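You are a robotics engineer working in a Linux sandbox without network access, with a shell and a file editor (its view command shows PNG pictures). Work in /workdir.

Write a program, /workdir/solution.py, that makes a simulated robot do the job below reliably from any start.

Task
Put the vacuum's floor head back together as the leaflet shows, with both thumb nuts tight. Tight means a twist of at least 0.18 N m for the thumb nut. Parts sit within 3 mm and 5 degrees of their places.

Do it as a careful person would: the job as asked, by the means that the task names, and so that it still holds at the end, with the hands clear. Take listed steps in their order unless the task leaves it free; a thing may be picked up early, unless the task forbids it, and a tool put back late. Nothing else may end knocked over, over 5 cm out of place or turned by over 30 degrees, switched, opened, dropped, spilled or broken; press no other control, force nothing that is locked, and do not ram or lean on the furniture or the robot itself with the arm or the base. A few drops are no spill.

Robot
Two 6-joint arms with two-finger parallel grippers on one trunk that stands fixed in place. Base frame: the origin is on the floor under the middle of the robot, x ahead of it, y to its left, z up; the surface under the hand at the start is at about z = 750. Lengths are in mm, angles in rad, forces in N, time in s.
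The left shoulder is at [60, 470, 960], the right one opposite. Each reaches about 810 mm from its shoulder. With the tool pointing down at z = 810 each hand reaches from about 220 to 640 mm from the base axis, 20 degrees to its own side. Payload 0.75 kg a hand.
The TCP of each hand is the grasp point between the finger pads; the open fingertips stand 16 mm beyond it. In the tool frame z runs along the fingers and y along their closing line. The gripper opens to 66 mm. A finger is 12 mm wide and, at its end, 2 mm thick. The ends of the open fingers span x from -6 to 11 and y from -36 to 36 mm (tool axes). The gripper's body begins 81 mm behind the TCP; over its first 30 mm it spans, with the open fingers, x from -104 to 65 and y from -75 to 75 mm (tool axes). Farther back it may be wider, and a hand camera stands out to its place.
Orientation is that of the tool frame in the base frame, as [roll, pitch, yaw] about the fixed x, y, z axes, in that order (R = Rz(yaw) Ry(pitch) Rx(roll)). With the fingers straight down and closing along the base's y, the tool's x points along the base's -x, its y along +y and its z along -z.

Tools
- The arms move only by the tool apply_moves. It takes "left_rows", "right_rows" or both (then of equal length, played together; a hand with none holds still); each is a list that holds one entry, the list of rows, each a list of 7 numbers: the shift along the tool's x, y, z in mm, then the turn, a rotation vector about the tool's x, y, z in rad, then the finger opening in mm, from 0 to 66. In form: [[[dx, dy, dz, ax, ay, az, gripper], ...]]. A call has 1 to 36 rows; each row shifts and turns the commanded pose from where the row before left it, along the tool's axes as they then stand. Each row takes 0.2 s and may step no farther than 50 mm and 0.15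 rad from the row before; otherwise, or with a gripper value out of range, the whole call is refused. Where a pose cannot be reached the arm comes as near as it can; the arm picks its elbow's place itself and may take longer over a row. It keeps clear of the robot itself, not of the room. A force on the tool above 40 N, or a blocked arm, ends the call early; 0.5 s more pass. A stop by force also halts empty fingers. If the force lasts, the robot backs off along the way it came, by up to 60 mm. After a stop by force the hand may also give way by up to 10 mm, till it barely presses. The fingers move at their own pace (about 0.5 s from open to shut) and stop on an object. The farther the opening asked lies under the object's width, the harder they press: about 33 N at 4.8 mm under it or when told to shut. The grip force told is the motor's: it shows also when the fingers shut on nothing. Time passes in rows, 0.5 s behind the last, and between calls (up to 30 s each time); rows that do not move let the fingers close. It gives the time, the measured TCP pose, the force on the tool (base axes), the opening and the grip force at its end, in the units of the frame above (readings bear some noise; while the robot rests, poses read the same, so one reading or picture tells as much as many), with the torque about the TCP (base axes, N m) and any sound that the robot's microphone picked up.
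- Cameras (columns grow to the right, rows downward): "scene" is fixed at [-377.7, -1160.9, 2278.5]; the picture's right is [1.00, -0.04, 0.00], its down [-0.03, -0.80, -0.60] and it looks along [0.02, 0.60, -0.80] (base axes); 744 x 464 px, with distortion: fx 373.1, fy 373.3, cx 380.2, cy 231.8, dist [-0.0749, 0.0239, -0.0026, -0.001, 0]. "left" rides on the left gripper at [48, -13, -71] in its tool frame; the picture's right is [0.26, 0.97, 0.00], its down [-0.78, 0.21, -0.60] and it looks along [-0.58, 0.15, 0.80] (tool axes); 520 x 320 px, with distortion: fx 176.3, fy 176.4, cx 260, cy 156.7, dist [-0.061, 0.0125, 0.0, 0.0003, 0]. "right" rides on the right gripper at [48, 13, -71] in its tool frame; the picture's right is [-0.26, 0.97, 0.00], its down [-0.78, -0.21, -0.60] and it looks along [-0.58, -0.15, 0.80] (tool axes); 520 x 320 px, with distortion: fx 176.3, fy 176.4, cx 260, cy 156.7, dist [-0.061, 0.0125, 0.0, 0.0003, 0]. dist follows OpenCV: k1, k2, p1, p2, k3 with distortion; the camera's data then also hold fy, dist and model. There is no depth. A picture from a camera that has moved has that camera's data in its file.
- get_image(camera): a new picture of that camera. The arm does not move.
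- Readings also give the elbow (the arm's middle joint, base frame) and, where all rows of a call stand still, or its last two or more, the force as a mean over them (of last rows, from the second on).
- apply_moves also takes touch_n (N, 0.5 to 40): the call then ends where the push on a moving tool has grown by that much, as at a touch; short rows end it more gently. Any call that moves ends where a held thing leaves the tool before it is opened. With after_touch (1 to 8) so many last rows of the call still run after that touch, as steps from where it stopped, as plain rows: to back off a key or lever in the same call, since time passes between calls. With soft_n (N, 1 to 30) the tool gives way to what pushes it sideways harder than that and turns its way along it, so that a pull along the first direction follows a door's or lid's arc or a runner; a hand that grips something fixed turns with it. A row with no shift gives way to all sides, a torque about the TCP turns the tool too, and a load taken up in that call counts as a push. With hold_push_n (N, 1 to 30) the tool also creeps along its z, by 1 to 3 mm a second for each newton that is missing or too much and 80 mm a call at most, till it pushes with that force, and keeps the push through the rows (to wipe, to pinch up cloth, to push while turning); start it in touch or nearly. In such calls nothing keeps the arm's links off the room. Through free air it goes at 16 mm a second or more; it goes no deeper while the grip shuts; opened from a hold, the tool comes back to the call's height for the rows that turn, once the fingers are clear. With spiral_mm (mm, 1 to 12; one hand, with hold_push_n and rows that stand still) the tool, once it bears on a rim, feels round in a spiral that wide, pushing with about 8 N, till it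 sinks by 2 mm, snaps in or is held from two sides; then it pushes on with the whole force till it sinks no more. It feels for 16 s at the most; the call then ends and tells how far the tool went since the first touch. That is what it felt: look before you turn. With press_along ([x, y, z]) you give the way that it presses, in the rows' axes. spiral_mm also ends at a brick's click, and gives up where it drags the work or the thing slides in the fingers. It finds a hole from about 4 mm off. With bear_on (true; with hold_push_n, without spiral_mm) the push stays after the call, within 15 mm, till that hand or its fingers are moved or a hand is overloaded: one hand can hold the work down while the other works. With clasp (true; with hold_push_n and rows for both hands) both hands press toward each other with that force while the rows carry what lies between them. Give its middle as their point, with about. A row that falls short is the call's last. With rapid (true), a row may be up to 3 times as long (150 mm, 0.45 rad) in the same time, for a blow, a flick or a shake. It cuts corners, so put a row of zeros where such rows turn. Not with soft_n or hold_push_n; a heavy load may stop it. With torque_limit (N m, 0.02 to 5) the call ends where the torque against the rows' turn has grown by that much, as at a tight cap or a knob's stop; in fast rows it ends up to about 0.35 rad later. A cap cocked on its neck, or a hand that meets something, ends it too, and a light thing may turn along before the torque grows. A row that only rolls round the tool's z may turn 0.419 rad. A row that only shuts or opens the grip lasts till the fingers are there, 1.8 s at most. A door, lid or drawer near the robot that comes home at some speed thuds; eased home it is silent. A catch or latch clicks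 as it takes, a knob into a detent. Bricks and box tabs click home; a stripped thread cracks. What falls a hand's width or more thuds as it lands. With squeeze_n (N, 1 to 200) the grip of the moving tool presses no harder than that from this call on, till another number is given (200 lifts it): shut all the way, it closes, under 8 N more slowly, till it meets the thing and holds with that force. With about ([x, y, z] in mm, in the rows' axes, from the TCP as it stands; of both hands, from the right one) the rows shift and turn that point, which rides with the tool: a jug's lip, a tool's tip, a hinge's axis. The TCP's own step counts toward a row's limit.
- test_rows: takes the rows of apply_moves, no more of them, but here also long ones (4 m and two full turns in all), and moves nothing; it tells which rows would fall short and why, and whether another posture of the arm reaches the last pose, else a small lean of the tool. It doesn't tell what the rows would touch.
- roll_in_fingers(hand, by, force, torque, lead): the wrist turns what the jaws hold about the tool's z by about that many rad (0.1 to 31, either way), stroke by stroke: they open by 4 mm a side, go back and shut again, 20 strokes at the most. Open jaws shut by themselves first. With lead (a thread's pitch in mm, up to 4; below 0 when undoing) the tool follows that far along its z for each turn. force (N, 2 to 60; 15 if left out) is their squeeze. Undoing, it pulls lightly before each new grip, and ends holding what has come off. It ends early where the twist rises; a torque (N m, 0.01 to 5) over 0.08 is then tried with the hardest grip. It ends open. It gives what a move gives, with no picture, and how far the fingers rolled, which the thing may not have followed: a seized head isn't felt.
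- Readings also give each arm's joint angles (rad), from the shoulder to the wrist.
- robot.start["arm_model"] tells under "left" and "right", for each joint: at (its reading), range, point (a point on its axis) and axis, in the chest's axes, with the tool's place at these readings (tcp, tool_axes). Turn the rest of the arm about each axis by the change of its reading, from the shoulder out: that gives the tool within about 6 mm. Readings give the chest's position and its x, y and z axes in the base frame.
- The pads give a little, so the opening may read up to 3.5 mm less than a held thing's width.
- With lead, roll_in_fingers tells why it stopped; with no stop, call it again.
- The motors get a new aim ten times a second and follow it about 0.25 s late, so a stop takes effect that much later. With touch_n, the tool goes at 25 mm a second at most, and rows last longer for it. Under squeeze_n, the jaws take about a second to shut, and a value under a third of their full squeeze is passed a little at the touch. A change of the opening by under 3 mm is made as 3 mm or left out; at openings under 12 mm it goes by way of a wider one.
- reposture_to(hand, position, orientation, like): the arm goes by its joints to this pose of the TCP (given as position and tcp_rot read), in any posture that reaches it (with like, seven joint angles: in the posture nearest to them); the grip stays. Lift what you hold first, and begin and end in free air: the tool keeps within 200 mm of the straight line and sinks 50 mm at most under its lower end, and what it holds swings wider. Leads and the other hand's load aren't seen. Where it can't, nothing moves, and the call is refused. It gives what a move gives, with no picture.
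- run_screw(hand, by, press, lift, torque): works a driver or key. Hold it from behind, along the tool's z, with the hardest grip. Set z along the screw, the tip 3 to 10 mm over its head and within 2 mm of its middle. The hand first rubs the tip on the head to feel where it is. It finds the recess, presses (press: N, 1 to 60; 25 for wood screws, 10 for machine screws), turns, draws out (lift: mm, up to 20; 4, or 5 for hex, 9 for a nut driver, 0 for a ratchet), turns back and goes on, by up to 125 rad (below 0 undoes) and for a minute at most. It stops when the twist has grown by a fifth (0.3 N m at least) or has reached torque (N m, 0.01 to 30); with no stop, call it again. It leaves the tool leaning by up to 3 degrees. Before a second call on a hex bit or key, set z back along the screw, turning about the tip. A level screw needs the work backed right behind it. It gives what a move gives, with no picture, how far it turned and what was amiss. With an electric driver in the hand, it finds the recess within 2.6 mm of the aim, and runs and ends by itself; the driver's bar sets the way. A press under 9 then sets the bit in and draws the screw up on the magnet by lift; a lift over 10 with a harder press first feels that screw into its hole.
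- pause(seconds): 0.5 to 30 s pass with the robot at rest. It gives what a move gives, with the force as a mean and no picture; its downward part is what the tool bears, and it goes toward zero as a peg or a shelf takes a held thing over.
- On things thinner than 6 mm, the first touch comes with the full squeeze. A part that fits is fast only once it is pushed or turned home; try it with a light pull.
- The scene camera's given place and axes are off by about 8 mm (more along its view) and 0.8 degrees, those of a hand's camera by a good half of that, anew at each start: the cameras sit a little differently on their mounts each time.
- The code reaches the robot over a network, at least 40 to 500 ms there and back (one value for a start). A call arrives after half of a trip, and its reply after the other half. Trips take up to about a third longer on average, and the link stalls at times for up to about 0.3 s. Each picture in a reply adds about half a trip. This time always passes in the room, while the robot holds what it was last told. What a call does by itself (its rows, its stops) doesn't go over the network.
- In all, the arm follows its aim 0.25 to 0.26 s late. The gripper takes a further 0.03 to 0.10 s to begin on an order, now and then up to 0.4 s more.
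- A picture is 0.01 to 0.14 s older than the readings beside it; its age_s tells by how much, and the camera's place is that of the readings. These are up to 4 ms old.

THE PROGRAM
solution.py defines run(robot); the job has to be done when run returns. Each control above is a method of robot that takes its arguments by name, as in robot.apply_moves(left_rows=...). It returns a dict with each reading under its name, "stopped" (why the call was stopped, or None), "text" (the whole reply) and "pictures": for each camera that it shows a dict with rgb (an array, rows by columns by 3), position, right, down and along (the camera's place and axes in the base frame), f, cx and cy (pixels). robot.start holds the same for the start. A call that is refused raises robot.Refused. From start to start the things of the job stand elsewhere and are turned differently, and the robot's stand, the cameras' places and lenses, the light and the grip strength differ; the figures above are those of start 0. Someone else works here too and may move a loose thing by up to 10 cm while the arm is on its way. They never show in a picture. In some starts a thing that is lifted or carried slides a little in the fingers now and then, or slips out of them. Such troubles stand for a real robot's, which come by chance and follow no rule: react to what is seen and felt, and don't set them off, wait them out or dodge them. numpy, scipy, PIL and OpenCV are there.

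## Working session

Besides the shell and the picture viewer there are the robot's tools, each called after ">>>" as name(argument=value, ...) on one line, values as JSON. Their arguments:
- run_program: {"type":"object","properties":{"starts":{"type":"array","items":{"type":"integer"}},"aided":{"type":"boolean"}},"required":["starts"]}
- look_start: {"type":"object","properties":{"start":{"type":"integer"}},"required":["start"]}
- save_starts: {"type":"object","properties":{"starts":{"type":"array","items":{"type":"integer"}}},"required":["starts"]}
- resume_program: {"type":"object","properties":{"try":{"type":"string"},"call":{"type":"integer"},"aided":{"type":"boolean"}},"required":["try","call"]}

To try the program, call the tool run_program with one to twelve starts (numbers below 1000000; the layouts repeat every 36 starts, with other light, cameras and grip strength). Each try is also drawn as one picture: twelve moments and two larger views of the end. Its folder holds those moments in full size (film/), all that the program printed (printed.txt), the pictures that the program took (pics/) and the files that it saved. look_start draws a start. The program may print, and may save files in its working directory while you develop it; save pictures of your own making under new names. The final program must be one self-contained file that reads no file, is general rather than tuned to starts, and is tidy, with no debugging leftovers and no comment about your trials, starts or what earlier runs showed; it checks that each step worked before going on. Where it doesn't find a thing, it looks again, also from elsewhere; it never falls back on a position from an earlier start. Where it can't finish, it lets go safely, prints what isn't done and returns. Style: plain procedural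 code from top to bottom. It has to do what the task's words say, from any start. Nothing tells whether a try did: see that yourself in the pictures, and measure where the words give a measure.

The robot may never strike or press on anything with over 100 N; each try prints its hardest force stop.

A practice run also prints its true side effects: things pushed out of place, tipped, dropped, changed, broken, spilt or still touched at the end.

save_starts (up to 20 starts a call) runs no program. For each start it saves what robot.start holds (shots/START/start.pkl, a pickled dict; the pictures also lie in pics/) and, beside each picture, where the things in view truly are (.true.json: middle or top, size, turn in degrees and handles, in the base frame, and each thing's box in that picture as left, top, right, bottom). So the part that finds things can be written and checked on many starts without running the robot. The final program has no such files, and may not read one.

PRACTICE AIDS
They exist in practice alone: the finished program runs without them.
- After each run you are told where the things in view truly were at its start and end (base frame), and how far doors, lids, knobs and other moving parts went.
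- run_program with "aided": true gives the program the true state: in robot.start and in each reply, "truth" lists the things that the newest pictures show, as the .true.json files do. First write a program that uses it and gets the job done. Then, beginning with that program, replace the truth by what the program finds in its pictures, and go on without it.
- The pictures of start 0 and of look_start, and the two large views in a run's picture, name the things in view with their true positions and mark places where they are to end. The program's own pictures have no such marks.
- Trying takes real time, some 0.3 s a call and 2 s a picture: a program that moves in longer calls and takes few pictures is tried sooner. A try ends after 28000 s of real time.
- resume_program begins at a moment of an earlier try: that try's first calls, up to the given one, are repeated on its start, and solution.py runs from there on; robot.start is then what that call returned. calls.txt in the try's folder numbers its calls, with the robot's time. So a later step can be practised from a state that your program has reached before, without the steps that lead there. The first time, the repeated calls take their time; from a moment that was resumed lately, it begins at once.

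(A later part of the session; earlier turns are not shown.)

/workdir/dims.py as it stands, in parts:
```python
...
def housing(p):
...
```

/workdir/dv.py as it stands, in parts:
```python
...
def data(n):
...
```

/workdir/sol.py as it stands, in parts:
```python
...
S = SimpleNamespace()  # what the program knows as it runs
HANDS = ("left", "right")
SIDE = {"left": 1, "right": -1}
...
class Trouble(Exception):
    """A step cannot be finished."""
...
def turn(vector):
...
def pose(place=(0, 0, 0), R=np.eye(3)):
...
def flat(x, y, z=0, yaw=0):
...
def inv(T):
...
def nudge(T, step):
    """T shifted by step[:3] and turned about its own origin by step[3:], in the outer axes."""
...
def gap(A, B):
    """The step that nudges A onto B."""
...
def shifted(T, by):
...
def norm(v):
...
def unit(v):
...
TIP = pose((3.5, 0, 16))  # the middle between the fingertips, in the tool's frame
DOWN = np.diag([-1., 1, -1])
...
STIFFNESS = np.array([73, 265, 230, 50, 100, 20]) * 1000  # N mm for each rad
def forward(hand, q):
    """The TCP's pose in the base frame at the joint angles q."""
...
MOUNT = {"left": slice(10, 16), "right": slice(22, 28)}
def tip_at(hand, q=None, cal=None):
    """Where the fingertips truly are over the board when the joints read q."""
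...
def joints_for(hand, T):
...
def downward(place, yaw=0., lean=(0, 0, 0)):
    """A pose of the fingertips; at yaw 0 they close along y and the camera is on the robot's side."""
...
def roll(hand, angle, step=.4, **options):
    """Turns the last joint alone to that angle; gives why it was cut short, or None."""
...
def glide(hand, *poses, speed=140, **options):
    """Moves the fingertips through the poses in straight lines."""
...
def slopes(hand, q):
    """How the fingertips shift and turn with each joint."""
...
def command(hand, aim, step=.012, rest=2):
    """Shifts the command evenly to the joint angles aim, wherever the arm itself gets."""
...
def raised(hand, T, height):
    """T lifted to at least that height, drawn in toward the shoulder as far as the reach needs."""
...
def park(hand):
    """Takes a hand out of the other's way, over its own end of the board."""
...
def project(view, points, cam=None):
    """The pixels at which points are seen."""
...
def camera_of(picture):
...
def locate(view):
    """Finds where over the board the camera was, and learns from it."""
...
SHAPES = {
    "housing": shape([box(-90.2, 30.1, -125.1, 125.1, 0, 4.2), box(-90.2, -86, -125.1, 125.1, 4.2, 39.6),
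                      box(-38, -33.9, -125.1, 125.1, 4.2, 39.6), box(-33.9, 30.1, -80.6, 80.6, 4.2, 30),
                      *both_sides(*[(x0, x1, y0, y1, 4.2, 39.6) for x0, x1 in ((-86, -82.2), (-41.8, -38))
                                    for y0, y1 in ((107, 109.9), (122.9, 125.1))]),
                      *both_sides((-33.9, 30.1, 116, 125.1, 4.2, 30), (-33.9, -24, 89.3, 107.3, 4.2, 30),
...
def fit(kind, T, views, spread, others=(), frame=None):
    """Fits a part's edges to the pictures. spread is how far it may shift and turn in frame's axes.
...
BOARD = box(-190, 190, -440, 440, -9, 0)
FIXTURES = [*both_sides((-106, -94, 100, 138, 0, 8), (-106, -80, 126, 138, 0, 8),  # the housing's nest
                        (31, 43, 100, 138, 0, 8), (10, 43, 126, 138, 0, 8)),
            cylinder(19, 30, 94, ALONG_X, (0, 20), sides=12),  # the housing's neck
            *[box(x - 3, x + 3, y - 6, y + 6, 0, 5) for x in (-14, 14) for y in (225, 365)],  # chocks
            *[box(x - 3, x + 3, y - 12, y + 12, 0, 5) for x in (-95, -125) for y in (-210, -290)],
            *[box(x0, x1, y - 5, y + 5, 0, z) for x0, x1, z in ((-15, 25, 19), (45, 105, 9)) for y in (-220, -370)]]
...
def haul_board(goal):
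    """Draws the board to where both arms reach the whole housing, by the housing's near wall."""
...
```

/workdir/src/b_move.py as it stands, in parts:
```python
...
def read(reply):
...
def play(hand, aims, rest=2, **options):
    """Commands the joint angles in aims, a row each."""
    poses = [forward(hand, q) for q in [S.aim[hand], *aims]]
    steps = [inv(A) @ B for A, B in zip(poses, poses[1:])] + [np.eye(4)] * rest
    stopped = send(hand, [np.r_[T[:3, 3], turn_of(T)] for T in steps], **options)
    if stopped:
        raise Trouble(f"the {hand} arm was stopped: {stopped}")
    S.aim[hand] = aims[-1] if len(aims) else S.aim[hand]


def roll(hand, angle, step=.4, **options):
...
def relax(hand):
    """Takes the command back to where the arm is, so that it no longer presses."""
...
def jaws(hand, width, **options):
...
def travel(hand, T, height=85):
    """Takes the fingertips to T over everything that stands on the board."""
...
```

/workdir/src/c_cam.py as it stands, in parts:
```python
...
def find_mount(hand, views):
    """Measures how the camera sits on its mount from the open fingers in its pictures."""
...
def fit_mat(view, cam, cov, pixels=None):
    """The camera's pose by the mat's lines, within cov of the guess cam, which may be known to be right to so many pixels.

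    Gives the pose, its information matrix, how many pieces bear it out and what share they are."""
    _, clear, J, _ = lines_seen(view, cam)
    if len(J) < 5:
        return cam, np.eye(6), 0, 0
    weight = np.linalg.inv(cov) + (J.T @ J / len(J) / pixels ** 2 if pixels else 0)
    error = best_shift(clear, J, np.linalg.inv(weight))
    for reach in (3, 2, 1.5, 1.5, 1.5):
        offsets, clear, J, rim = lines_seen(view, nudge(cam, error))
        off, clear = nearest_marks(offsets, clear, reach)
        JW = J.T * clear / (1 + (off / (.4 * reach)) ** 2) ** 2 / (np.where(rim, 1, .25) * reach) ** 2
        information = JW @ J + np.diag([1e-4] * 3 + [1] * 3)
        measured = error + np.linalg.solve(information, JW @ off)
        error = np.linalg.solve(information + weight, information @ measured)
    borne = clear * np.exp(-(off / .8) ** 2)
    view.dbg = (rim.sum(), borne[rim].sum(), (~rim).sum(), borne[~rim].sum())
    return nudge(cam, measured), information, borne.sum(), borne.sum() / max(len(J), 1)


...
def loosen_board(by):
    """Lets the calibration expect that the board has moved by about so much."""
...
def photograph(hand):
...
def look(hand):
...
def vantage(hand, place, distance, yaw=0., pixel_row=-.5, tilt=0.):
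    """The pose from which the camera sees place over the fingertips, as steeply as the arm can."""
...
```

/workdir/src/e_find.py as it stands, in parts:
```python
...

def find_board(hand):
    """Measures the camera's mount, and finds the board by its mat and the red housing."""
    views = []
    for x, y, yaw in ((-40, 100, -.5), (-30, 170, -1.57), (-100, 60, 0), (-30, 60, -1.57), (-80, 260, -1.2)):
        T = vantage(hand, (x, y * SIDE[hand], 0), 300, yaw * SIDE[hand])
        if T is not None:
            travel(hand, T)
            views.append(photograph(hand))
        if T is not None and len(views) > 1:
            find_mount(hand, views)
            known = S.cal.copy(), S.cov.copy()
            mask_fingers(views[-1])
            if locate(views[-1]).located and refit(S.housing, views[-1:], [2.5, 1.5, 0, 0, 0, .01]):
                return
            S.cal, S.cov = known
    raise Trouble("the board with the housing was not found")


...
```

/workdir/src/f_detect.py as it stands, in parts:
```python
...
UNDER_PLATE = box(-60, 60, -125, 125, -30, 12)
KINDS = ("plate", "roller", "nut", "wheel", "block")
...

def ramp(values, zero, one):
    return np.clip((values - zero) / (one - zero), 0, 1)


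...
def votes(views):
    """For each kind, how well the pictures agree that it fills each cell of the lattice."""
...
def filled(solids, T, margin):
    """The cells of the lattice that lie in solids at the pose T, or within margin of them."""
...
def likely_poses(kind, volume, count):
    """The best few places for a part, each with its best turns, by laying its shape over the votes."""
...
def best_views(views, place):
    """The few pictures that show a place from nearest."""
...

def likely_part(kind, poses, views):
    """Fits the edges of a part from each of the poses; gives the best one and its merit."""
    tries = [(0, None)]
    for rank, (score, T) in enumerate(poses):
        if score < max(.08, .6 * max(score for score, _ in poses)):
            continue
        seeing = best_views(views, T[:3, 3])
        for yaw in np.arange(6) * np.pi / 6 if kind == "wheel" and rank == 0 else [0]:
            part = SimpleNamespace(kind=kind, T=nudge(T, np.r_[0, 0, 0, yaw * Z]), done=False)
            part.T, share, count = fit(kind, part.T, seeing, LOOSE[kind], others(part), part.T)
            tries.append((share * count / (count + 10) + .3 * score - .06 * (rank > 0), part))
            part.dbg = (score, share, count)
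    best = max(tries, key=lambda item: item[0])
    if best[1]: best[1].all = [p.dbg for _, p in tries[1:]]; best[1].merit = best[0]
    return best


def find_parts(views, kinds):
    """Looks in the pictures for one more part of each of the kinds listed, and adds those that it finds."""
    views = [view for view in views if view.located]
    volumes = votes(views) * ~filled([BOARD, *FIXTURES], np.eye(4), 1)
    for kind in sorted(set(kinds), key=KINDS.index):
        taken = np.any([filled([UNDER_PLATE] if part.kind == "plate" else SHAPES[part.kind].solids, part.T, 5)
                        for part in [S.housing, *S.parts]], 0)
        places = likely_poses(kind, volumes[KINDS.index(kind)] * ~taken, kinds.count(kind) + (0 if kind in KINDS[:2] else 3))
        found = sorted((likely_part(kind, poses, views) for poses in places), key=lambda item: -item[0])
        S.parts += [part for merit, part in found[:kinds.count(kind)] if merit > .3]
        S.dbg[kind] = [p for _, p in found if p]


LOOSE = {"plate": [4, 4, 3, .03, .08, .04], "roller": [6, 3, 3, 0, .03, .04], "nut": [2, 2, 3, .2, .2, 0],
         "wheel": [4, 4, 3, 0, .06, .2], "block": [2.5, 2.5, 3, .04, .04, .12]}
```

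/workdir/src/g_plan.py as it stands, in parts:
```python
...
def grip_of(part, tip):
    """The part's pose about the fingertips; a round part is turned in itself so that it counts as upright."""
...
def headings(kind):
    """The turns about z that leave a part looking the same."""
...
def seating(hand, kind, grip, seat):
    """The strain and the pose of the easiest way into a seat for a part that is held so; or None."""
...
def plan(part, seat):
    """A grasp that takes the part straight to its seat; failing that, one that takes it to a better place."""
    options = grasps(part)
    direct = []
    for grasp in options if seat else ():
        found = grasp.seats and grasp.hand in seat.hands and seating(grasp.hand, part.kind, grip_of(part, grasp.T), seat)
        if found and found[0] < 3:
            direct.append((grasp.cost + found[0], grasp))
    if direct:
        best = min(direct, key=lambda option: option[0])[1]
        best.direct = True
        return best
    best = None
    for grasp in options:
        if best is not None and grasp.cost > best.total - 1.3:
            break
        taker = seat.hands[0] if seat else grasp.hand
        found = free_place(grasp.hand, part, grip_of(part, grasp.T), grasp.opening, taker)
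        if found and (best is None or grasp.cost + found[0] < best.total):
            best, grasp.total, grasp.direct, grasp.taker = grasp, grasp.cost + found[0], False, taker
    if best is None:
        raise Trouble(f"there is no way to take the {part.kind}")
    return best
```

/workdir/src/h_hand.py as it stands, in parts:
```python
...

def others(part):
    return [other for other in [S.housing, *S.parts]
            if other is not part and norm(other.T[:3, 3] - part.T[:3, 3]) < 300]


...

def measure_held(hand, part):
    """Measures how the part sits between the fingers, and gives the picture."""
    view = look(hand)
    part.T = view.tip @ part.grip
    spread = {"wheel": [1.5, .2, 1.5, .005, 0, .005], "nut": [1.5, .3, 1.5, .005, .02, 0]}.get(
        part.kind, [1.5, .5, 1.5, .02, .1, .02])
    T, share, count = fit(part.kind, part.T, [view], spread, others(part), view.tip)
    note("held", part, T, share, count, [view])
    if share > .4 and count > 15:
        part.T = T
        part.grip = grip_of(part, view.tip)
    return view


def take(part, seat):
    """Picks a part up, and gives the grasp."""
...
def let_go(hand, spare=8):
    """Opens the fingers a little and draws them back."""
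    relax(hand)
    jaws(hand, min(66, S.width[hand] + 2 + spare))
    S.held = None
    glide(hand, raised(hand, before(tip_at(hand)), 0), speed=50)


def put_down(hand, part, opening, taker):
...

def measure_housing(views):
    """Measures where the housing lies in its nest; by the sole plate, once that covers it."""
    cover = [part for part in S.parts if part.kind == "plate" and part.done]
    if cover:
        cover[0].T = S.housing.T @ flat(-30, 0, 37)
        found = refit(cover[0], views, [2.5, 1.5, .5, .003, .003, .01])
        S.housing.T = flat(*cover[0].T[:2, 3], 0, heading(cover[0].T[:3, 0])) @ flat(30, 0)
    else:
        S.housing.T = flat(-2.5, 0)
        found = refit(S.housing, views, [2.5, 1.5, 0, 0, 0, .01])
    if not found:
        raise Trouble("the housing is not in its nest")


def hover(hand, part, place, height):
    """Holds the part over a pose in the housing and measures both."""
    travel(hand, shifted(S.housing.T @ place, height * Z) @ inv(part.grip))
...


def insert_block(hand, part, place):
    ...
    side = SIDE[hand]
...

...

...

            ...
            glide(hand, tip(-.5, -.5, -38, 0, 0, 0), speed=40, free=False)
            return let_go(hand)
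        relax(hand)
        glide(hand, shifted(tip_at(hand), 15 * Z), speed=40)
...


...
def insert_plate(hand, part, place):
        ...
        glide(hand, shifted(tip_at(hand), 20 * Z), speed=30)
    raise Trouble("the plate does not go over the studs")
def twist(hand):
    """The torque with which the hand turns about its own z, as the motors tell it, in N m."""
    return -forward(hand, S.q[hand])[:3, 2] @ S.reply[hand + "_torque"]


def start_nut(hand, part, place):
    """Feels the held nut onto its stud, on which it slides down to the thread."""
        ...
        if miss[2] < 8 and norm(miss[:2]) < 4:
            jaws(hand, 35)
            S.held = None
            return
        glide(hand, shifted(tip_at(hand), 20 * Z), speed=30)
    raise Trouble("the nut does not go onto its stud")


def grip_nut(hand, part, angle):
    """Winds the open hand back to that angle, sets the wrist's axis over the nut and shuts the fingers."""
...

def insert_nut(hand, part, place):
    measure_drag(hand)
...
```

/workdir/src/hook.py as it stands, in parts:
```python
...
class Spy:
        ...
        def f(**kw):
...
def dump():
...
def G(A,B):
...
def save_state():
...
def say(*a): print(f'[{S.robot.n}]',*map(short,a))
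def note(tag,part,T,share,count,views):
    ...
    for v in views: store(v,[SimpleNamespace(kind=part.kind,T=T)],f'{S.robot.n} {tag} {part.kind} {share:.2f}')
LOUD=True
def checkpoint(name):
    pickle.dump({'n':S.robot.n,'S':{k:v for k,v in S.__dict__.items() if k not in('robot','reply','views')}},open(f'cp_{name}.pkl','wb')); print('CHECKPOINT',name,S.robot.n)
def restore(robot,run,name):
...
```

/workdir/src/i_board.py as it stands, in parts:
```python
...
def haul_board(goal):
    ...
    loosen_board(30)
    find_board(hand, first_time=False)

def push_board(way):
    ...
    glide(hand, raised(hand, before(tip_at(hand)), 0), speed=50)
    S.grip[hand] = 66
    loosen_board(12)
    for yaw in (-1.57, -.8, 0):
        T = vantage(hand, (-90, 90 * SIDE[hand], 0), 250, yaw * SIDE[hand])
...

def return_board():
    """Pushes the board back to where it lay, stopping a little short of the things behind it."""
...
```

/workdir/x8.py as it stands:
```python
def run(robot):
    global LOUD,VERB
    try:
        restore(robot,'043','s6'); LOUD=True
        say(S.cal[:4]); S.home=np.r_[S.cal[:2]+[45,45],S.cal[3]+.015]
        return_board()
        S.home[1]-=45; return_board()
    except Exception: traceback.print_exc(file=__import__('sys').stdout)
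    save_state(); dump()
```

```bash
cd /workdir; cat t18.py; cat rp.py; cat sv.py
```

```text
from dv import *
import sol
def replay(run,loud=True,skip=(0,8),order=None):
    K=keep(run); V=K['views']; cal=K['cal'].copy()
    S.out=S.held=None; S.housing,S.parts=SimpleNamespace(kind='housing',T=flat(-1.5,0)),[]
    S.cal=np.r_[520,0,759,np.zeros(25)]; S.cov=np.diag(np.r_[80,80,2,.05,np.tile([.025]*6+[4]*3+[.006]*3,2)]**2)
    S.width={h:66 for h in HANDS}; S.looked={}
    def spy(view,lost,miss,count,share,info,odd):
        view.info=(lost,count,share,odd,miss)
        if loud: print('  ',view.i,view.hand[0],int(lost),miss[:3].round(1),(miss[3:]*1000).round(),f'n {count:.0f} sh {share:.2f} odd {odd:.0f}',np.round(view.dbg))
    sol.spy=spy; out=[]
    for h,base in zip(HANDS,(0,8)):
        W=[v for v in V if v.hand==h]; S.width[h]=W[0].width; find_mount(h,W); S.looked[h]=W[6].q
        for i in order or (6,5,4,3,2,1,7):
            if i>=len(W): continue
            v=W[i]; v.i=base+i; mask_fingers(v); locate(v); out.append(v)
    K['views']=out; K['cal']=S.cal.copy(); return K
if __name__=='__main__':
    for run in sys.argv[1:]:
        t=time.time(); K=replay(run); print(run,S.cal[:4],S.cal[4:10]*1000,S.cal[16:22]*1000,f'{time.time()-t:.1f}s')
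import pickle,glob,sys,os,importlib
class Fake:
    class Refused(Exception): pass
    def __init__(s,run,upto=None):
        s.L=pickle.load(open(glob.glob(f'/workdir/runs/{run}*/log.pkl')[0],'rb')); s.start=s.L[0][2]; s.i=0; s.upto=upto
    def __getattr__(s,name):
        def f(**kw):
            s.i+=1
            if s.i>=len(s.L) or s.i==s.upto: raise KeyboardInterrupt('end of log')
            n,k,out=s.L[s.i]
            if n!=name: raise KeyboardInterrupt(f'diverged at {s.i}: {name} vs {n}')
            return out
        return f
def replay(run,upto=None):
    import solution
    solution.dump=lambda:None; solution.checkpoint=lambda n:None
    try: solution.run(Fake(run,upto))
    except KeyboardInterrupt as e: print(e)
    return solution
if __name__=='__main__': replay(sys.argv[1])
from dv import *
K=keep(sys.argv[1]); idx=[int(a) for a in sys.argv[2].split(',')] if len(sys.argv)>2 and sys.argv[2]!='-' else range(len(K['views']))
sc=float(sys.argv[3]) if len(sys.argv)>3 else .6
V=[K['views'][i] for i in idx]
montage([overlay(v,v.parts)[:660,180:1380] for v in V],'pics/a.png',sc,int(1900/(1200*sc)),[f'{i} {v.tag}' for i,v in zip(idx,V)])
```

```bash
cd /workdir; cat > t26.py <<'E'
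from dv import *
import sol
sol.spy=lambda *a:None
R=[]
for n in eval(sys.argv[1]):
    V,T=data(n); cal=S.cal.copy()
    for i,v in enumerate(V):
        c=project(v,np.array([-30.,0,30]))
        if norm(v.cam[:2,3]-[-30,0])>330: continue
        true=v.cam.copy()
        S.cal=np.r_[520,0,759,np.zeros(25)]; S.cov=np.diag(np.r_[80,80,2,.05,np.tile([.025]*6+[.5]*3+[.002]*3,2)]**2)
        for h in HANDS: S.cal[MOUNT[h]]=cal[MOUNT[h]]
        S.looked={v.hand:v.q}; v.mat=v.free; locate(v)
        sh=[fit('housing',flat(-1.5+dx,dy),[v],[2.5,1.5,0,0,0,.01])[1] for dx,dy in ((0,0),(0,50),(0,-50))]
        e=gap(true,v.cam)[:3]; R.append((n,i,v.located,norm(e),*sh))
        if not v.located or norm(e)>4 or sh[0]<max(sh[1:])+.03: print(n,i,v.hand,v.located,e.round(),np.round(sh,2),true[:3,3].round())
R=np.array(R); g=R[(R[:,2]>0)&(R[:,3]<4)]; print(len(R),len(g),np.percentile(g[:,4],[0,5,50]),np.percentile(g[:,5:].max(1),[50,95,100]))
E
(python t26.py "range(36,54)" > o1.txt 2>&1 &) ; python t26.py "range(54,72)" > o2.txt 2>&1; sleep 15; cat o1.txt o2.txt | head -50
```

```text
50 11 right True [5. 0. 2.] [0.62 0.44 0.35] [-220. -221.  285.]
52 11 right True [ 2. -0.  0.] [0.76 0.73 0.23] [-220. -217.  285.]
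144 143 [0.47 0.59 0.73] [0.44 0.61 0.78]
59 0 left True [ 0. -0.  0.] [0.31 0.25 0.57] [-31. 179. 281.]
59 1 left True [ 0. 52. -2.] [0.61 0.39 0.29] [-69.  91. 261.]
59 2 left True [0. 0. 0.] [0.34 0.26 0.55] [-14. 297. 285.]
59 4 left True [-1. 50. -1.] [0.66 0.36 0.36] [-97. 169. 286.]
59 5 left True [-2. 51. -1.] [0.47 0.36 0.42] [-216.  168.  288.]
59 7 right True [16.  3.  2.] [0.78 0.45 0.57] [ -56. -116.  276.]
59 10 right True [19.  0. -0.] [0.77 0.44 0.36] [-117. -218.  288.]
59 11 right True [16. -1. -1.] [0.66 0.47 0.4 ] [-232. -220.  290.]
145 139 [0.31 0.61 0.74] [0.46 0.58 0.66]
```

```bash
cd /workdir; mkdir -p old/v6; cp src/*.py old/v6/; python - <<'E'
def sub(p,a,b,c=1):
    s=open(p).read(); assert a in s,(p,a); open(p,'w').write(s.replace(a,b) if c==0 else s.replace(a,b,c))
sub('src/c_cam.py','''    view.dbg = (rim.sum(), borne[rim].sum(), (~rim).sum(), borne[~rim].sum())
''','')
sub('src/b_move.py','''        raise Trouble(f"the {hand} arm was stopped: {stopped}")
''','''        raise Trouble(f"the {hand} arm was stopped: {stopped}")
    if S.held and hand == S.out and S.width[hand] < 4:
        raise Trouble(f"the {S.held.kind} has slipped out of the fingers")
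''')
open('src/e_find.py','w').write('''# ---------------------------------------------------------------- measuring what lies on the board

# The share of a part's edges that the pictures must bear out for it to count as seen.
SEEN = {"housing": .45, "plate": .55, "roller": .45, "nut": .5, "wheel": .43, "block": .52}
IN_NEST = [2.5, 1.5, 0, 0, 0, .01]
LOOKOUTS = ((-30, 170, -1.57), (-40, 100, -.5), (-100, 60, 0), (-30, 60, -1.57), (-80, 260, -1.2))


def others(part):
    return [other for other in [S.housing, *S.parts]
            if other is not part and norm(other.T[:3, 3] - part.T[:3, 3]) < 300]


def refit(part, views, spread):
    """Measures a part anew; True if the pictures show it about where it was thought to be."""
    T, share, count = fit(part.kind, part.T, views, spread, others(part))
    note("refit", part, T, share, count, views)
    seen = share > SEEN[part.kind] and count > 15
    if seen:
        part.T = T
    return seen


def landmark():
    """The housing; or the sole plate, once that covers it."""
    return next((part for part in S.parts if part.kind == "plate" and part.done), S.housing)


def measure_housing(views):
    """Measures where the housing lies in its nest; the parts that are in it go along."""
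    mark = landmark()
    seen = SimpleNamespace(kind=mark.kind, T=flat(-2, 0) @ inv(S.housing.T) @ mark.T)
    T, share, count = fit(mark.kind, seen.T, views, IN_NEST, others(mark))
    note("housing", seen, T, share, count, views)
    if share < SEEN[mark.kind] or count < 15:
        raise Trouble("the housing is not seen in its nest")
    moved = T @ inv(mark.T)
    for part in [S.housing, *S.parts]:
        if part.done:
            part.T = moved @ part.T


def view_of(hand, place, distance, yaw):
    """A list with a picture of a place on the board; an empty one if the arm cannot get there."""
    T = vantage(hand, place, distance, yaw * SIDE[hand])
    if T is None:
        return []
    S.grip[hand] = S.grip[hand] if S.held else 66
    travel(hand, T)
    return [look(hand)]


def measure_mount(hand):
    poses = [vantage(hand, (x, y * SIDE[hand], 0), 300, yaw * SIDE[hand]) for x, y, yaw in LOOKOUTS]
    views = []
    for T in [T for T in poses if T is not None][1::-1]:
        travel(hand, T)
        views.append(photograph(hand))
    find_mount(hand, views)


def find_board(hand):
    """Finds the board by its mat, and makes sure by the housing that it is not off by a square of the grid."""
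    mark = landmark()
    for x, y, yaw in LOOKOUTS:
        known = S.cal.copy(), S.cov.copy()
        views = view_of(hand, (x, y * SIDE[hand], 0), 300, yaw)
        if views and views[0].located:
            shares = [fit(mark.kind, shifted(mark.T, off * Y), views, IN_NEST, others(mark))[1] for off in (0, 50, -50)]
            say("board", hand, S.cal[:4], shares)
            if shares[0] > max(SEEN[mark.kind], *shares[1:]):
                return measure_housing(views)
        S.cal, S.cov = known
    raise Trouble("the board with the housing is not found")


''')
s=open('src/f_detect.py').read()
s=s[:s.index('def likely_part')]+'''def likely_part(kind, poses, views):
    """Fits the edges of a part from each of the poses; gives the best fit's merit and the part."""
    tries = [(0, None)]
    for rank, (score, T) in enumerate(poses):
        if score < max(.08, .6 * max(score for score, _ in poses)):
            continue
        seeing = best_views(views, T[:3, 3])
        for yaw in np.arange(6) * np.pi / 6 if kind == "wheel" and rank == 0 else [0]:
            part = SimpleNamespace(kind=kind, T=nudge(T, np.r_[0, 0, 0, yaw * Z]), done=False)
            part.T, share, count = fit(kind, part.T, seeing, LOOSE[kind], others(part), part.T)
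            tries.append((share * count / (count + 10) + .3 * score - .06 * (rank > 0), part))
    return max(tries, key=lambda item: item[0])


def missing():
    """The kinds of the parts whose places are not known."""
    kinds = [seat.kind for seat in SEATS]
    for part in S.parts:
        kinds.remove(part.kind)
    return kinds


def forget(part):
    S.parts = [other for other in S.parts if other is not part]


def find_parts(views, doubt=0.):
    """Drops the loose parts that the pictures no longer show, and looks in them for the missing ones."""
    views = [view for view in views if view.located]
    for part in S.parts:
        seeing = best_views(views, part.T[:3, 3])
        if not part.done and len(seeing) > 2 and not refit(part, seeing, [2, 2, 1, .02, .02, .05]):
            forget(part)
    volumes = votes(views) * ~filled([BOARD, *FIXTURES], np.eye(4), 1)
    for kind in sorted(set(missing()), key=KINDS.index):
        taken = np.any([filled([UNDER_PLATE] if part.kind == "plate" and not part.done else SHAPES[part.kind].solids,
                               part.T, 5) for part in [S.housing, *S.parts]], 0)
        places = likely_poses(kind, volumes[KINDS.index(kind)] * ~taken, 1 if kind in ("plate", "roller") else 5)
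        for merit, part in sorted((likely_part(kind, poses, views) for poses in places), key=lambda item: -item[0]):
            if (merit > MERIT[kind] - doubt and kind in missing()
                    and all(norm(part.T[:3, 3] - other.T[:3, 3]) > 11 for other in S.parts)):
                S.parts.append(part)
                say("found", kind, part.T[:3, 3].round(1), part.T[2, :3].round(2), merit)


def survey(places, distance):
    """Pictures of the places, given for the left half of the board, and of their mirror images."""
    return [view for hand in sorted(HANDS, key=lambda hand: hand != S.out) for x, y, yaw in places
            for view in view_of(hand, (x, y * SIDE[hand], 0), distance, yaw)]


def views_about(place, distance, count):
    """Pictures of a place from different sides."""
    views = []
    for hand in sorted(HANDS, key=lambda hand: -SIDE[hand] * place[1] - 80 * (hand == S.out)):
        for yaw in (-1.57, 0, -2.4, .8, -.8):
            if len(views) < count:
                views += view_of(hand, place, distance, yaw)
    return views


def seek(kind, place=None):
    """Looks for a missing part: about the place where it was, all over the board, then from nearer."""
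    wanted = missing().count(kind)
    views = []
    for stage in range(place is None, 4):
        if stage == 0:
            views += views_about(place * [1, 1, 0], 230, 3)
        elif stage == 1:
            views += survey(OVERVIEW, 290)
        elif stage == 2:
            views += survey(CLOSE_VIEW, 200)
        find_parts(views, .12 * (stage == 3))
        if missing().count(kind) < wanted:
            return
    raise Trouble(f"a {kind} is nowhere to be seen")


'''
s=s.replace('''

def ramp(''','''LOOSE = {"plate": [4, 4, 3, .03, .08, .04], "roller": [6, 3, 3, 0, .03, .04], "nut": [2, 2, 3, .2, .2, 0],
         "wheel": [4, 4, 3, 0, .06, .2], "block": [2.5, 2.5, 3, .04, .04, .12]}
MERIT = {"plate": .8, "roller": .6, "nut": .62, "wheel": .6, "block": .68}
OVERVIEW = ((0, 170, -1.57), (0, 40, -1.57), (0, 300, -1.57), (0, 420, -1.57), (-50, 260, 0), (-170, 230, 0),
            (-170, 60, -.4))
CLOSE_VIEW = [(x, y, yaw) for x, yaw in ((-170, -1.57), (-150, .3), (0, 0), (130, -1.2)) for y in (50, 220, 390)]


def ramp(''',1)
open('src/f_detect.py','w').write(s)

s=open('src/h_hand.py').read()
s=s[:s.index('def others(part)')]+s[s.index('def measure_held'):]
s=s[:s.index('def measure_housing')]+s[s.index('def hover'):]
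s=s.replace('''    raise Trouble("the plate does not go over the studs")
''','''    raise Trouble("the plate does not go over the studs")


''')
s=s[:s.index('def insert_nut')]
s=s.replace('''def start_nut(hand''','''def insert_nut(hand''')
s=s.replace('''            jaws(hand, 35)
            S.held = None
            return
''','''            return let_go(hand)
''')
s=s.replace('''    relax(hand)
    jaws(hand, min(66, S.width[hand] + 2 + spare))
    S.held = None
''','''    relax(hand)
    S.held = None
    jaws(hand, min(66, S.width[hand] + 2 + spare))
''')
open('src/h_hand.py','w').write(s)
sub('src/i_board.py','''    find_board(hand, first_time=False)''','''    find_board(hand)''')
s=open('src/i_board.py').read()
a=s.index('    for yaw in (-1.57, -.8, 0):'); b=s.index('def return_board')
s=s[:a]+'    find_board(hand)\n\n\n'+s[b:]
s=s.replace('''    S.grip[hand] = 66
    loosen_board(12)''','''    loosen_board(12)''')
open('src/i_board.py','w').write(s)
E
sed -n '/^def tighten/,$p' src/h_hand.py; grep -n "tight\|twist" runs/043*/printed.txt | head; ls runs/043*
```

```text
def tighten(hand, part):
    """Runs the nut down in long strokes, then tightens it in small steps. Gives the twist reached."""
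    snug = False
    for _ in range(16):
        grip_nut(hand, part, -1 if snug else -2.6)
        if snug and part.T[2, 3] < 41.5 and tip_at(hand)[2, 3] > 35.5:
            twists = []
            while S.q[hand][5] < 1 and max(twists, default=0) < S.drag[hand] + .31:
                roll(hand, S.q[hand][5] + .07)
                twists.append(twist(hand))
                if S.width[hand] > 24.7 and twists[-1] > S.drag[hand] + .24:
                    break
            say("  twists", S.drag[hand], twists, S.width[hand])
            if max(twists) > S.drag[hand] + .24:
                return max(twists) - S.drag[hand]
            snug = max(twists) > S.drag[hand] + .1
        else:
            snug = roll(hand, 2.6, .22, torque_limit=.15) is not None
        jaws(hand, 35)
    raise Trouble("the nut does not get tight")


def measure_drag(hand):
    """What the wrist's own friction reads as while it turns freely."""
    readings = []
    for _ in range(6):
        roll(hand, S.q[hand][5] + .07)
        readings.append(twist(hand))
    say("drag", readings)
    S.drag[hand] = np.mean(sorted(readings)[2:])


16:[379]   twists 0.15 (0.26 0.37 0.39 0.38 0.44 0.48) 23.2
17:[379] tight 0.34
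36:[510]   twists 0.14 (0.37 0.32 0.29 0.09 0.20 0.30 0.43 0.54) 23.2
37:[510] tight 0.40
calls.txt
cp_s6.pkl
cp_s7.pkl
film
film.png
keep.pkl
log.pkl
pics
printed.txt
solution.py
```

```bash
cd /workdir; python - <<'E'
def sub(p,a,b,c=1):
    s=open(p).read(); assert a in s,(p,a); open(p,'w').write(s.replace(a,b) if c==0 else s.replace(a,b,c))
s=open('src/h_hand.py').read()
a=s.index('def tighten'); b=s.index('def measure_drag')
s=s[:a]+'''def idle_twist(hand):
    """What the wrist's own friction reads as while it turns freely."""
    readings = []
    for _ in range(6):
        roll(hand, S.q[hand][5] + .07)
        readings.append(twist(hand))
    return np.mean(sorted(readings)[2:])


def tighten(hand, part):
    """Runs the nut down in long strokes, then tightens it in small steps until the twist is well over 0.18 N m."""
    S.grip[hand] = 35
    travel(hand, downward(part.T[:3, 3] + 12 * Z, -SIDE[hand]))
    idle, snug = idle_twist(hand), False
    for _ in range(16):
        grip_nut(hand, part, -1 if snug else -2.6)
        if snug and part.T[2, 3] < 41.5 and tip_at(hand)[2, 3] > 35.5:
            twists = []
            while S.q[hand][5] < 1 and max(twists, default=0) < .31:
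                roll(hand, S.q[hand][5] + .07)
                twists.append(twist(hand) - idle)
                if S.width[hand] > 24.7 and twists[-1] > .24:
                    break
            say("  twists", idle, twists, S.width[hand])
            if max(twists) > .24:
                return let_go(hand)
            snug = max(twists) > .1
        else:
            snug = roll(hand, 2.6, .22, torque_limit=.15) is not None
        jaws(hand, 35)
    raise Trouble("the nut does not get tight")


'''
open('src/h_hand.py','w').write(s)
open('src/j_run.py','w').write('''# ---------------------------------------------------------------- the whole job

# The seats in the housing's frame, in the leaflet's order, and the hands that may fill them.
SEATS = [SimpleNamespace(kind=kind, T=flat(x, y * SIDE[hands[0]], z, yaw), hands=hands, part=None)
         for kind, x, y, z, yaw in (("block", -62, 116.4, 22, np.pi / 2), ("roller", -62, 0, 24.2, np.pi / 2),
                                    ("wheel", -2, 98.3, 25.5, np.pi / 2), ("plate", -30, 0, 37, 0), ("nut", -2, 52.3, 40, 0))
         for hands in ((("left",), ("right",)) if y else (HANDS,))]
INSERT = {"block": insert_block, "roller": insert_roller, "wheel": insert_wheel, "plate": insert_plate, "nut": insert_nut}
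PLAY = {"block": 2.5, "roller": 2.2, "wheel": 2.9, "plate": 2.8}


def seated(part, seat):
    """Whether a part, as last measured, is in its seat; for a nut, on its stud."""
    T = pose(R=DOWN) @ grip_of(part, pose(R=DOWN))
    error = min((gap(S.housing.T @ seat.T @ flat(0, 0, 0, yaw), T) for yaw in headings(part.kind)),
                key=lambda error: norm(error[3:]))
    if norm(error[:3]) < 30: say("seat", part.kind, error[:3].round(1), (1000 * error[3:]).round())  # DEV
    if part.kind == "nut":
        return norm(error[:2]) < 4 and error[2] < 8.5 and norm(error[3:5]) < .2
    return norm(error[:3]) < PLAY[part.kind] and norm(error[3:]) < .08


def inspect(part):
    """Measures a part from two sides; looks for it if it is not there."""
    place = part.T[:3, 3]
    views = views_about(place, 170, 2)
    if norm(place[:2] - [-30, 0]) < 150:
        measure_housing(views)
    if not refit(part, views, [2, 2, 2, .04, .04, .04]):
        forget(part)
        seek(part.kind, place)


def recover():
    """After a mishap: puts down what is still held, gets the hand clear and finds out how things stand."""
    hand, held = S.out, S.held
    if held is not None and S.width[hand] < 4:
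        S.held = None
        forget(held)
    relax(hand)
    if S.held is None:
        let_go(hand)
    else:
        glide(hand, raised(hand, shifted(tip_at(hand), 25 * Z), 75), speed=40)
        put_down(hand, held, S.width[hand] + 12, hand)
    loosen_board(25)
    find_board(hand)
    if any(part is S.part for part in S.parts):
        inspect(S.part)
    elif S.part is not None and S.part.kind in missing():
        seek(S.part.kind, S.part.T[:3, 3])
    S.part = None


def persist(tries, step, *arguments):
    """Does a step, and after each mishap does it again; True if it was done."""
    for attempt in range(tries):
        try:
            if S.mishap:
                recover()
                S.mishap = False
            step(*arguments)
            return True
        except (Trouble, S.robot.Refused) as trouble:
            print(f"Mishap: {trouble}.")
            S.mishap = True
    return False


def take_stock():
    for hand in HANDS:
        measure_mount(hand)
        find_board(hand)
    S.home = S.cal[[0, 1, 3]]
    find_parts(survey(OVERVIEW, 290))
    while missing():
        seek(missing()[0])


def clear_edges():
    """Moves in those parts that lie on or over the board's edge, and would fall off as it slides."""
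    for part in S.parts:
        margin = 12 if part.kind in ("wheel", "roller") else 4
        if np.any(np.abs(part.T[:2, 3]) > np.array([190, 440]) - margin):
            S.part = part
            grasp = take(part, None)
            put_down(grasp.hand, part, grasp.opening, grasp.taker)
            inspect(part)
    S.part = None


def bring_board_near():
    goal = np.array([max(420, S.home[0] - 155), 0])
    for _ in range(3):
        if S.cal[0] < goal[0] + 20 and abs(S.cal[1]) < 20:
            return
        haul_board(goal)


def next_part(seat):
    """The loose part for a seat: one that is in it or nearly, else the one farthest to the seat's side."""
    if not any(part.kind == seat.kind and not part.done for part in S.parts):
        seek(seat.kind)
    return min((part for part in S.parts if part.kind == seat.kind and not part.done),
               key=lambda part: (norm(part.T[:3, 3] - seat.T[:3, 3]) > 40, -part.T[1, 3] * seat.T[1, 3]))


def install(seat):
    for _ in range(5):
        part = S.part = next_part(seat)
        if seated(part, seat):
            if part.kind == "nut":
                tighten(seat.hands[0], part)
            part.done, seat.part, S.part = True, part, None
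            return
        if part.kind == "plate":
            rehearsed = rehearse(part, seat)
        grasp = take(part, seat)
        found = grasp.direct and seating(grasp.hand, part.kind, part.grip, seat)
        if found:
            if part.kind == "plate":
                S.cal, S.cov = rehearsed
            INSERT[part.kind](grasp.hand, part, found[1])
            part.T = S.housing.T @ found[1] if part.kind != "nut" else part.T
        else:
            put_down(grasp.hand, part, grasp.opening, seat.hands[0])
        inspect(part)
    raise Trouble(f"the {seat.kind} does not get into its seat")


def rehearse(part, seat):
    """Calibrates the empty hand where it will bring the plate, which will hide the mat from the camera."""
    grasp = plan(part, seat)
    if grasp.direct:
        T = S.housing.T @ seat.T @ inv(grip_of(part, grasp.T))
        S.grip[grasp.hand] = 66
        for height in (60, 25):
            travel(grasp.hand, shifted(T, height * Z))
            measure_housing([look(grasp.hand)])
    return S.cal.copy(), S.cov.copy()


def withdraw():
    for hand in HANDS:
        park(hand)


def begin(robot):
    S.robot, S.out, S.held, S.part, S.mishap, S.home = robot, None, None, None, False, None
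    S.housing, S.parts = SimpleNamespace(kind="housing", T=flat(-2, 0), done=True), []
    S.q, S.width, S.grip = {}, {}, {hand: 66 for hand in HANDS}
    read(robot.start)
    S.aim, S.looked = dict(S.q), dict(S.q)
    S.mount = {hand: inv(forward(hand, S.q[hand]) @ TIP) @ camera_of(robot.start["pictures"][hand]) for hand in HANDS}
    S.cal = np.r_[520, 0, 759, np.zeros(25)]
    S.cov = np.diag(np.r_[80, 80, 2, .05, np.tile([.025] * 6 + [4] * 3 + [.006] * 3, 2)] ** 2)
''')
sub('src/g_plan.py',"best, grasp.total, grasp.direct, grasp.taker = grasp, grasp.cost + found[0], False, taker","best, grasp.total, grasp.direct, grasp.taker = grasp, grasp.cost + found[0], False, taker")
open('x8.py','w').write('''
def stages():
    return [('stock',2,take_stock),('edges',4,clear_edges),('haul',3,bring_board_near)]+[(f's{i}',6,install,seat) for i,seat in enumerate(SEATS)]+[('back',3,return_board),('park',2,withdraw)]
def main(first=None,last=None):
    on=first is None
    try:
        for name,*a in stages():
            if on:
                t=time.process_time(); ok=persist(*a); print('==',name,ok,S.robot.n,f"clock {S.reply['clock']:.0f} cpu {time.process_time()-t:.0f}"); checkpoint(name,0)
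                if not ok or name==last: break
            on=on or name==first
    except Exception: traceback.print_exc(file=__import__('sys').stdout)
    save_state(); dump()
''')
sub('src/hook.py',"def checkpoint(name):","def checkpoint(name,loud=1):")
sub('src/hook.py',"; print('CHECKPOINT',name,S.robot.n)","")
E
cat > r0.py <<'E'
def run(robot):
    begin(Spy(robot)); main()
E
sed -i 's/^LOUD=True/LOUD=True/' src/hook.py; ./mk x8.py r0.py && echo ok
```

```text
ok
```

```bash
cd /workdir; cat > ed.py <<'E'
def sub(p,a,b,c=1):
    p='/workdir/src/'+[f for f in __import__('os').listdir('/workdir/src') if f.startswith(p+'_')][0] if len(p)==1 else p
    s=open(p).read(); assert a in s,(p,a); open(p,'w').write(s.replace(a,b) if c==0 else s.replace(a,b,c))
E
python - <<'E'
from ed import sub
sub('e','''    return next((part for part in S.parts if part.kind == "plate" and part.done), S.housing)''',
'''    return next((part for part in S.parts if part.kind == "plate" and part is not S.held
                 and norm(part.T[:2, 3] - [-30, 0]) < 80), S.housing)''')
sub('e','''    mark = landmark()
    seen = ''','''    mark = landmark()
    if not mark.done:
        return
    seen = ''')
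sub('e','''        raise Trouble("the housing is not seen''','''        loosen_board(30)
        raise Trouble("the housing is not seen''')
sub('j','''    loosen_board(25)
    find_board(hand)
''','''    if S.cov[0, 0] > 100:
        find_board(hand)
''')
sub('i','''    while gone < norm(way) - 10 and ahead < gone + 90:
        target = min(ahead, norm(way))
        q = joints_for(hand, shifted(start, unit(way) * target))
        force = (10 + (ahead - target) / 4) * unit(way) - down * Z
        command(hand, q + slopes(hand, q)[:, :3] @ force / STIFFNESS, step=.02)
        ahead, gone = ahead + 8, gap(start, tip_at(hand))[:3] @ unit(way)
        say("shove", ahead, G(start, tip_at(hand)), np.round(S.reply[hand + "_mean force"]))
    relax(hand)
    moved = gap(start, tip_at(hand))[:3] - slack * unit(way)
    S.cal[:2] += (turn(S.cal[3] * Z) @ moved)[:2]
''','''    try:
        while gone < norm(way) - 10 and ahead < gone + 90:
            target = min(ahead, norm(way))
            q = joints_for(hand, shifted(start, unit(way) * target))
            force = (10 + (ahead - target) / 4) * unit(way) - down * Z
            command(hand, q + slopes(hand, q)[:, :3] @ force / STIFFNESS, step=.02)
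            ahead, gone = ahead + 8, gap(start, tip_at(hand))[:3] @ unit(way)
        say("shove", ahead, G(start, tip_at(hand)), np.round(S.reply[hand + "_mean force"]))
        relax(hand)
    finally:
        moved = gap(start, tip_at(hand))[:3] - slack * unit(way)
        S.cal[:2] += (turn(S.cal[3] * Z) @ moved)[:2]
        loosen_board(15)
''')
sub('i','''    loosen_board(30)
''','')
sub('i','''    loosen_board(12)
''','')
E
./mk x8.py r0.py && echo ok
```

```text
ok
```

>>> run_program(starts=[72])

```text
start 72: the program ran to its end; ended at 1188 s after 554 calls; force stops 1, the hardest at 45 N; side effects: vac nut1 is still touched; picture: runs/048_start72/film.png
truly, at the start (base frame, mm): bearing block middle [371.0, 345.0, 777.0], turned 52.0 degrees; small wheel middle [303.0, -333.0, 779.0], turned -46.0 degrees; bearing block middle [304.0, 74.0, 777.0], turned 138.0 degrees; small wheel middle [625.0, -118.0, 779.0], turned 130.0 degrees; brush roller middle [575.0, 250.0, 775.0], turned -178.0 degrees; sole plate middle [530.0, -295.0, 774.0], turned -90.0 degrees; thumb nut middle [343.0, -408.0, 765.0], turned -4.0 degrees; thumb nut middle [422.0, -162.0, 765.0], turned 165.0 degrees; floor head housing middle [484.0, 0.0, 781.0], turned -90.0 degrees; vacuum repair board middle [485.0, 0.0, 764.0], turned -90.0 degrees
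truly, at the end (base frame, mm): small wheel middle [429.0, -96.0, 785.0], turned 89.0 degrees; bearing block middle [369.0, -115.0, 781.0], turned 90.0 degrees; brush roller middle [369.0, 3.0, 783.0], turned 90.0 degrees; sole plate middle [401.0, 2.0, 796.0], turned -90.0 degrees; thumb nut middle [293.0, -408.0, 765.0], turned -4.0 degrees; thumb nut middle [545.0, 128.0, 796.0], turned -34.0 degrees; vacuum repair board middle [434.0, 0.0, 764.0], turned -90.0 degrees; floor head housing middle [429.0, 1.0, 781.0], turned -90.0 degrees; floor head leaflet middle [798.0, -95.0, 883.0], turned -86.0 degrees; teaspoon middle [850.0, 250.0, 757.0], turned 100.0 degrees; dice tower kit board middle [576.0, 0.0, 466.0], turned -90.0 degrees; mug middle [830.0, 379.0, 798.0], turned 89.0 degrees
ed in row 5 (left hand): it sank and bears again, or is held from two sides; the commanded pose is now the measured one
[421]    held nut [ 1.2 -1.1  2.9] [-1. -1.  0.] 0.36 33
[421]    housing plate [0.1 1.1 0. ] [-0.  0.  5.] 0.65 361
[421] nut on [-4.   3.1  5.4] [-24. -14.  12.]
[424]    held nut [ 1.6 -1.6  2.7] [-1. -1. -0.] 0.34 33
[424]    housing plate [-2.2  0.8  0. ] [ 0. -0.  3.] 0.53 396
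Mishap: the housing is not seen in its nest.
[429]    held nut [ 1.1 -2.2  2.4] [-1. -0. -0.] 0.31 33
[443]    housing plate [-2.7  0.5 -0. ] [ 0. -0.  6.] 0.61 1120
[443]    refit nut [ 0.4 -2.6  0.3] [ -4. -39.   1.] 0.89 95
[445]    refit nut [-0.2 -0.   0.2] [ 0. -1.  1.] 0.82 56
[450] took nut left True [-0.2 -0.1  1.5] [-3. -8.  7.] width 24.6
[452]    held nut [ 1.8 -0.1 -0.3] [1. 7. 0.] 0.77 36
[455]    held nut [ 1.9 -2.2  0.4] [4. 3. 0.] 0.67 33
[455]    housing plate [ 1.9  0.1 -0. ] [-0. -0. -8.] 0.38 401
Mishap: the housing is not seen in its nest.
[460]    held nut [-0.3 -0.5 -0.6] [ 4. -5.  0.] 0.81 33
[473]    refit nut [2.5 1.6 0.3] [ -2. -33.  -0.] 0.88 98
[476]    refit nut [-0.   0.2  0.1] [ 1. -0. 24.] 0.84 56
[481] took nut left True [-0.  -0.2  0.5] [-1. -2.  4.] width 25.0
[483]    held nut [ 0.5 -0.2  0. ] [1. 1. 0.] 0.62 37
[486]    held nut [ 0.3 -0.1 -0.7] [ 1.  1. -0.] 0.67 37
[486]    housing plate [-4.9  0.9  0. ] [-0.  0.  7.] 0.22 389
Mishap: the housing is not seen in its nest.
[492]    held nut [-0.2 -0.2 -0.3] [ 1. -3. -0.] 0.81 37
[504]    refit nut [ 1.8 -0.6  0.3] [ -2. -41.  -4.] 0.85 110
[507]    refit nut [ 0.1  0.1 -0.1] [ 1. -1. -1.] 0.90 56
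[512] took nut left True [-1.9  0.2 -0.2] [-2.  3.  7.] width 25.0
[514]    held nut [ 0.6 -0.2 -0.2] [1. 2. 0.] 0.57 37
[517]    held nut [ 0.4 -0.2 -0.8] [ 6.  6. -0.] 0.73 37
[517]    housing plate [ 2.3 -0.6 -0. ] [-0.  0.  7.] 0.19 441
Mishap: the housing is not seen in its nest.
[522]    held nut [ 0.  -0.1 -0. ] [ 1.  2. -0.] 0.71 37
[532]    refit nut [-0.2 -0.8  0.1] [-14. -45.  -5.] 0.86 110
[535]    refit nut [ 0.1 -0.1  0.1] [-3. -0.  4.] 0.85 56
[544] took nut left True [-0.9 -0.5 -2.9] [ -9. -15.  -7.] width 23.4
[546]    held nut [-0.1 -1.1  1.4] [-2.  1.  0.] 0.75 33
[549]    held nut [ 0.3 -0.1 -0.2] [-2. -3.  0.] 0.65 33
[549]    housing plate [-4.9  1.3  0. ] [ 0. -0.  7.] 0.26 494
Mishap: the housing is not seen in its nest.
[554]    held nut [-0.1 -0.   0.1] [ 4. -8.  0.] 0.78 33
Mishap: the left arm cannot reach far enough.
== s6 False 554 clock 1187 cpu 12
```

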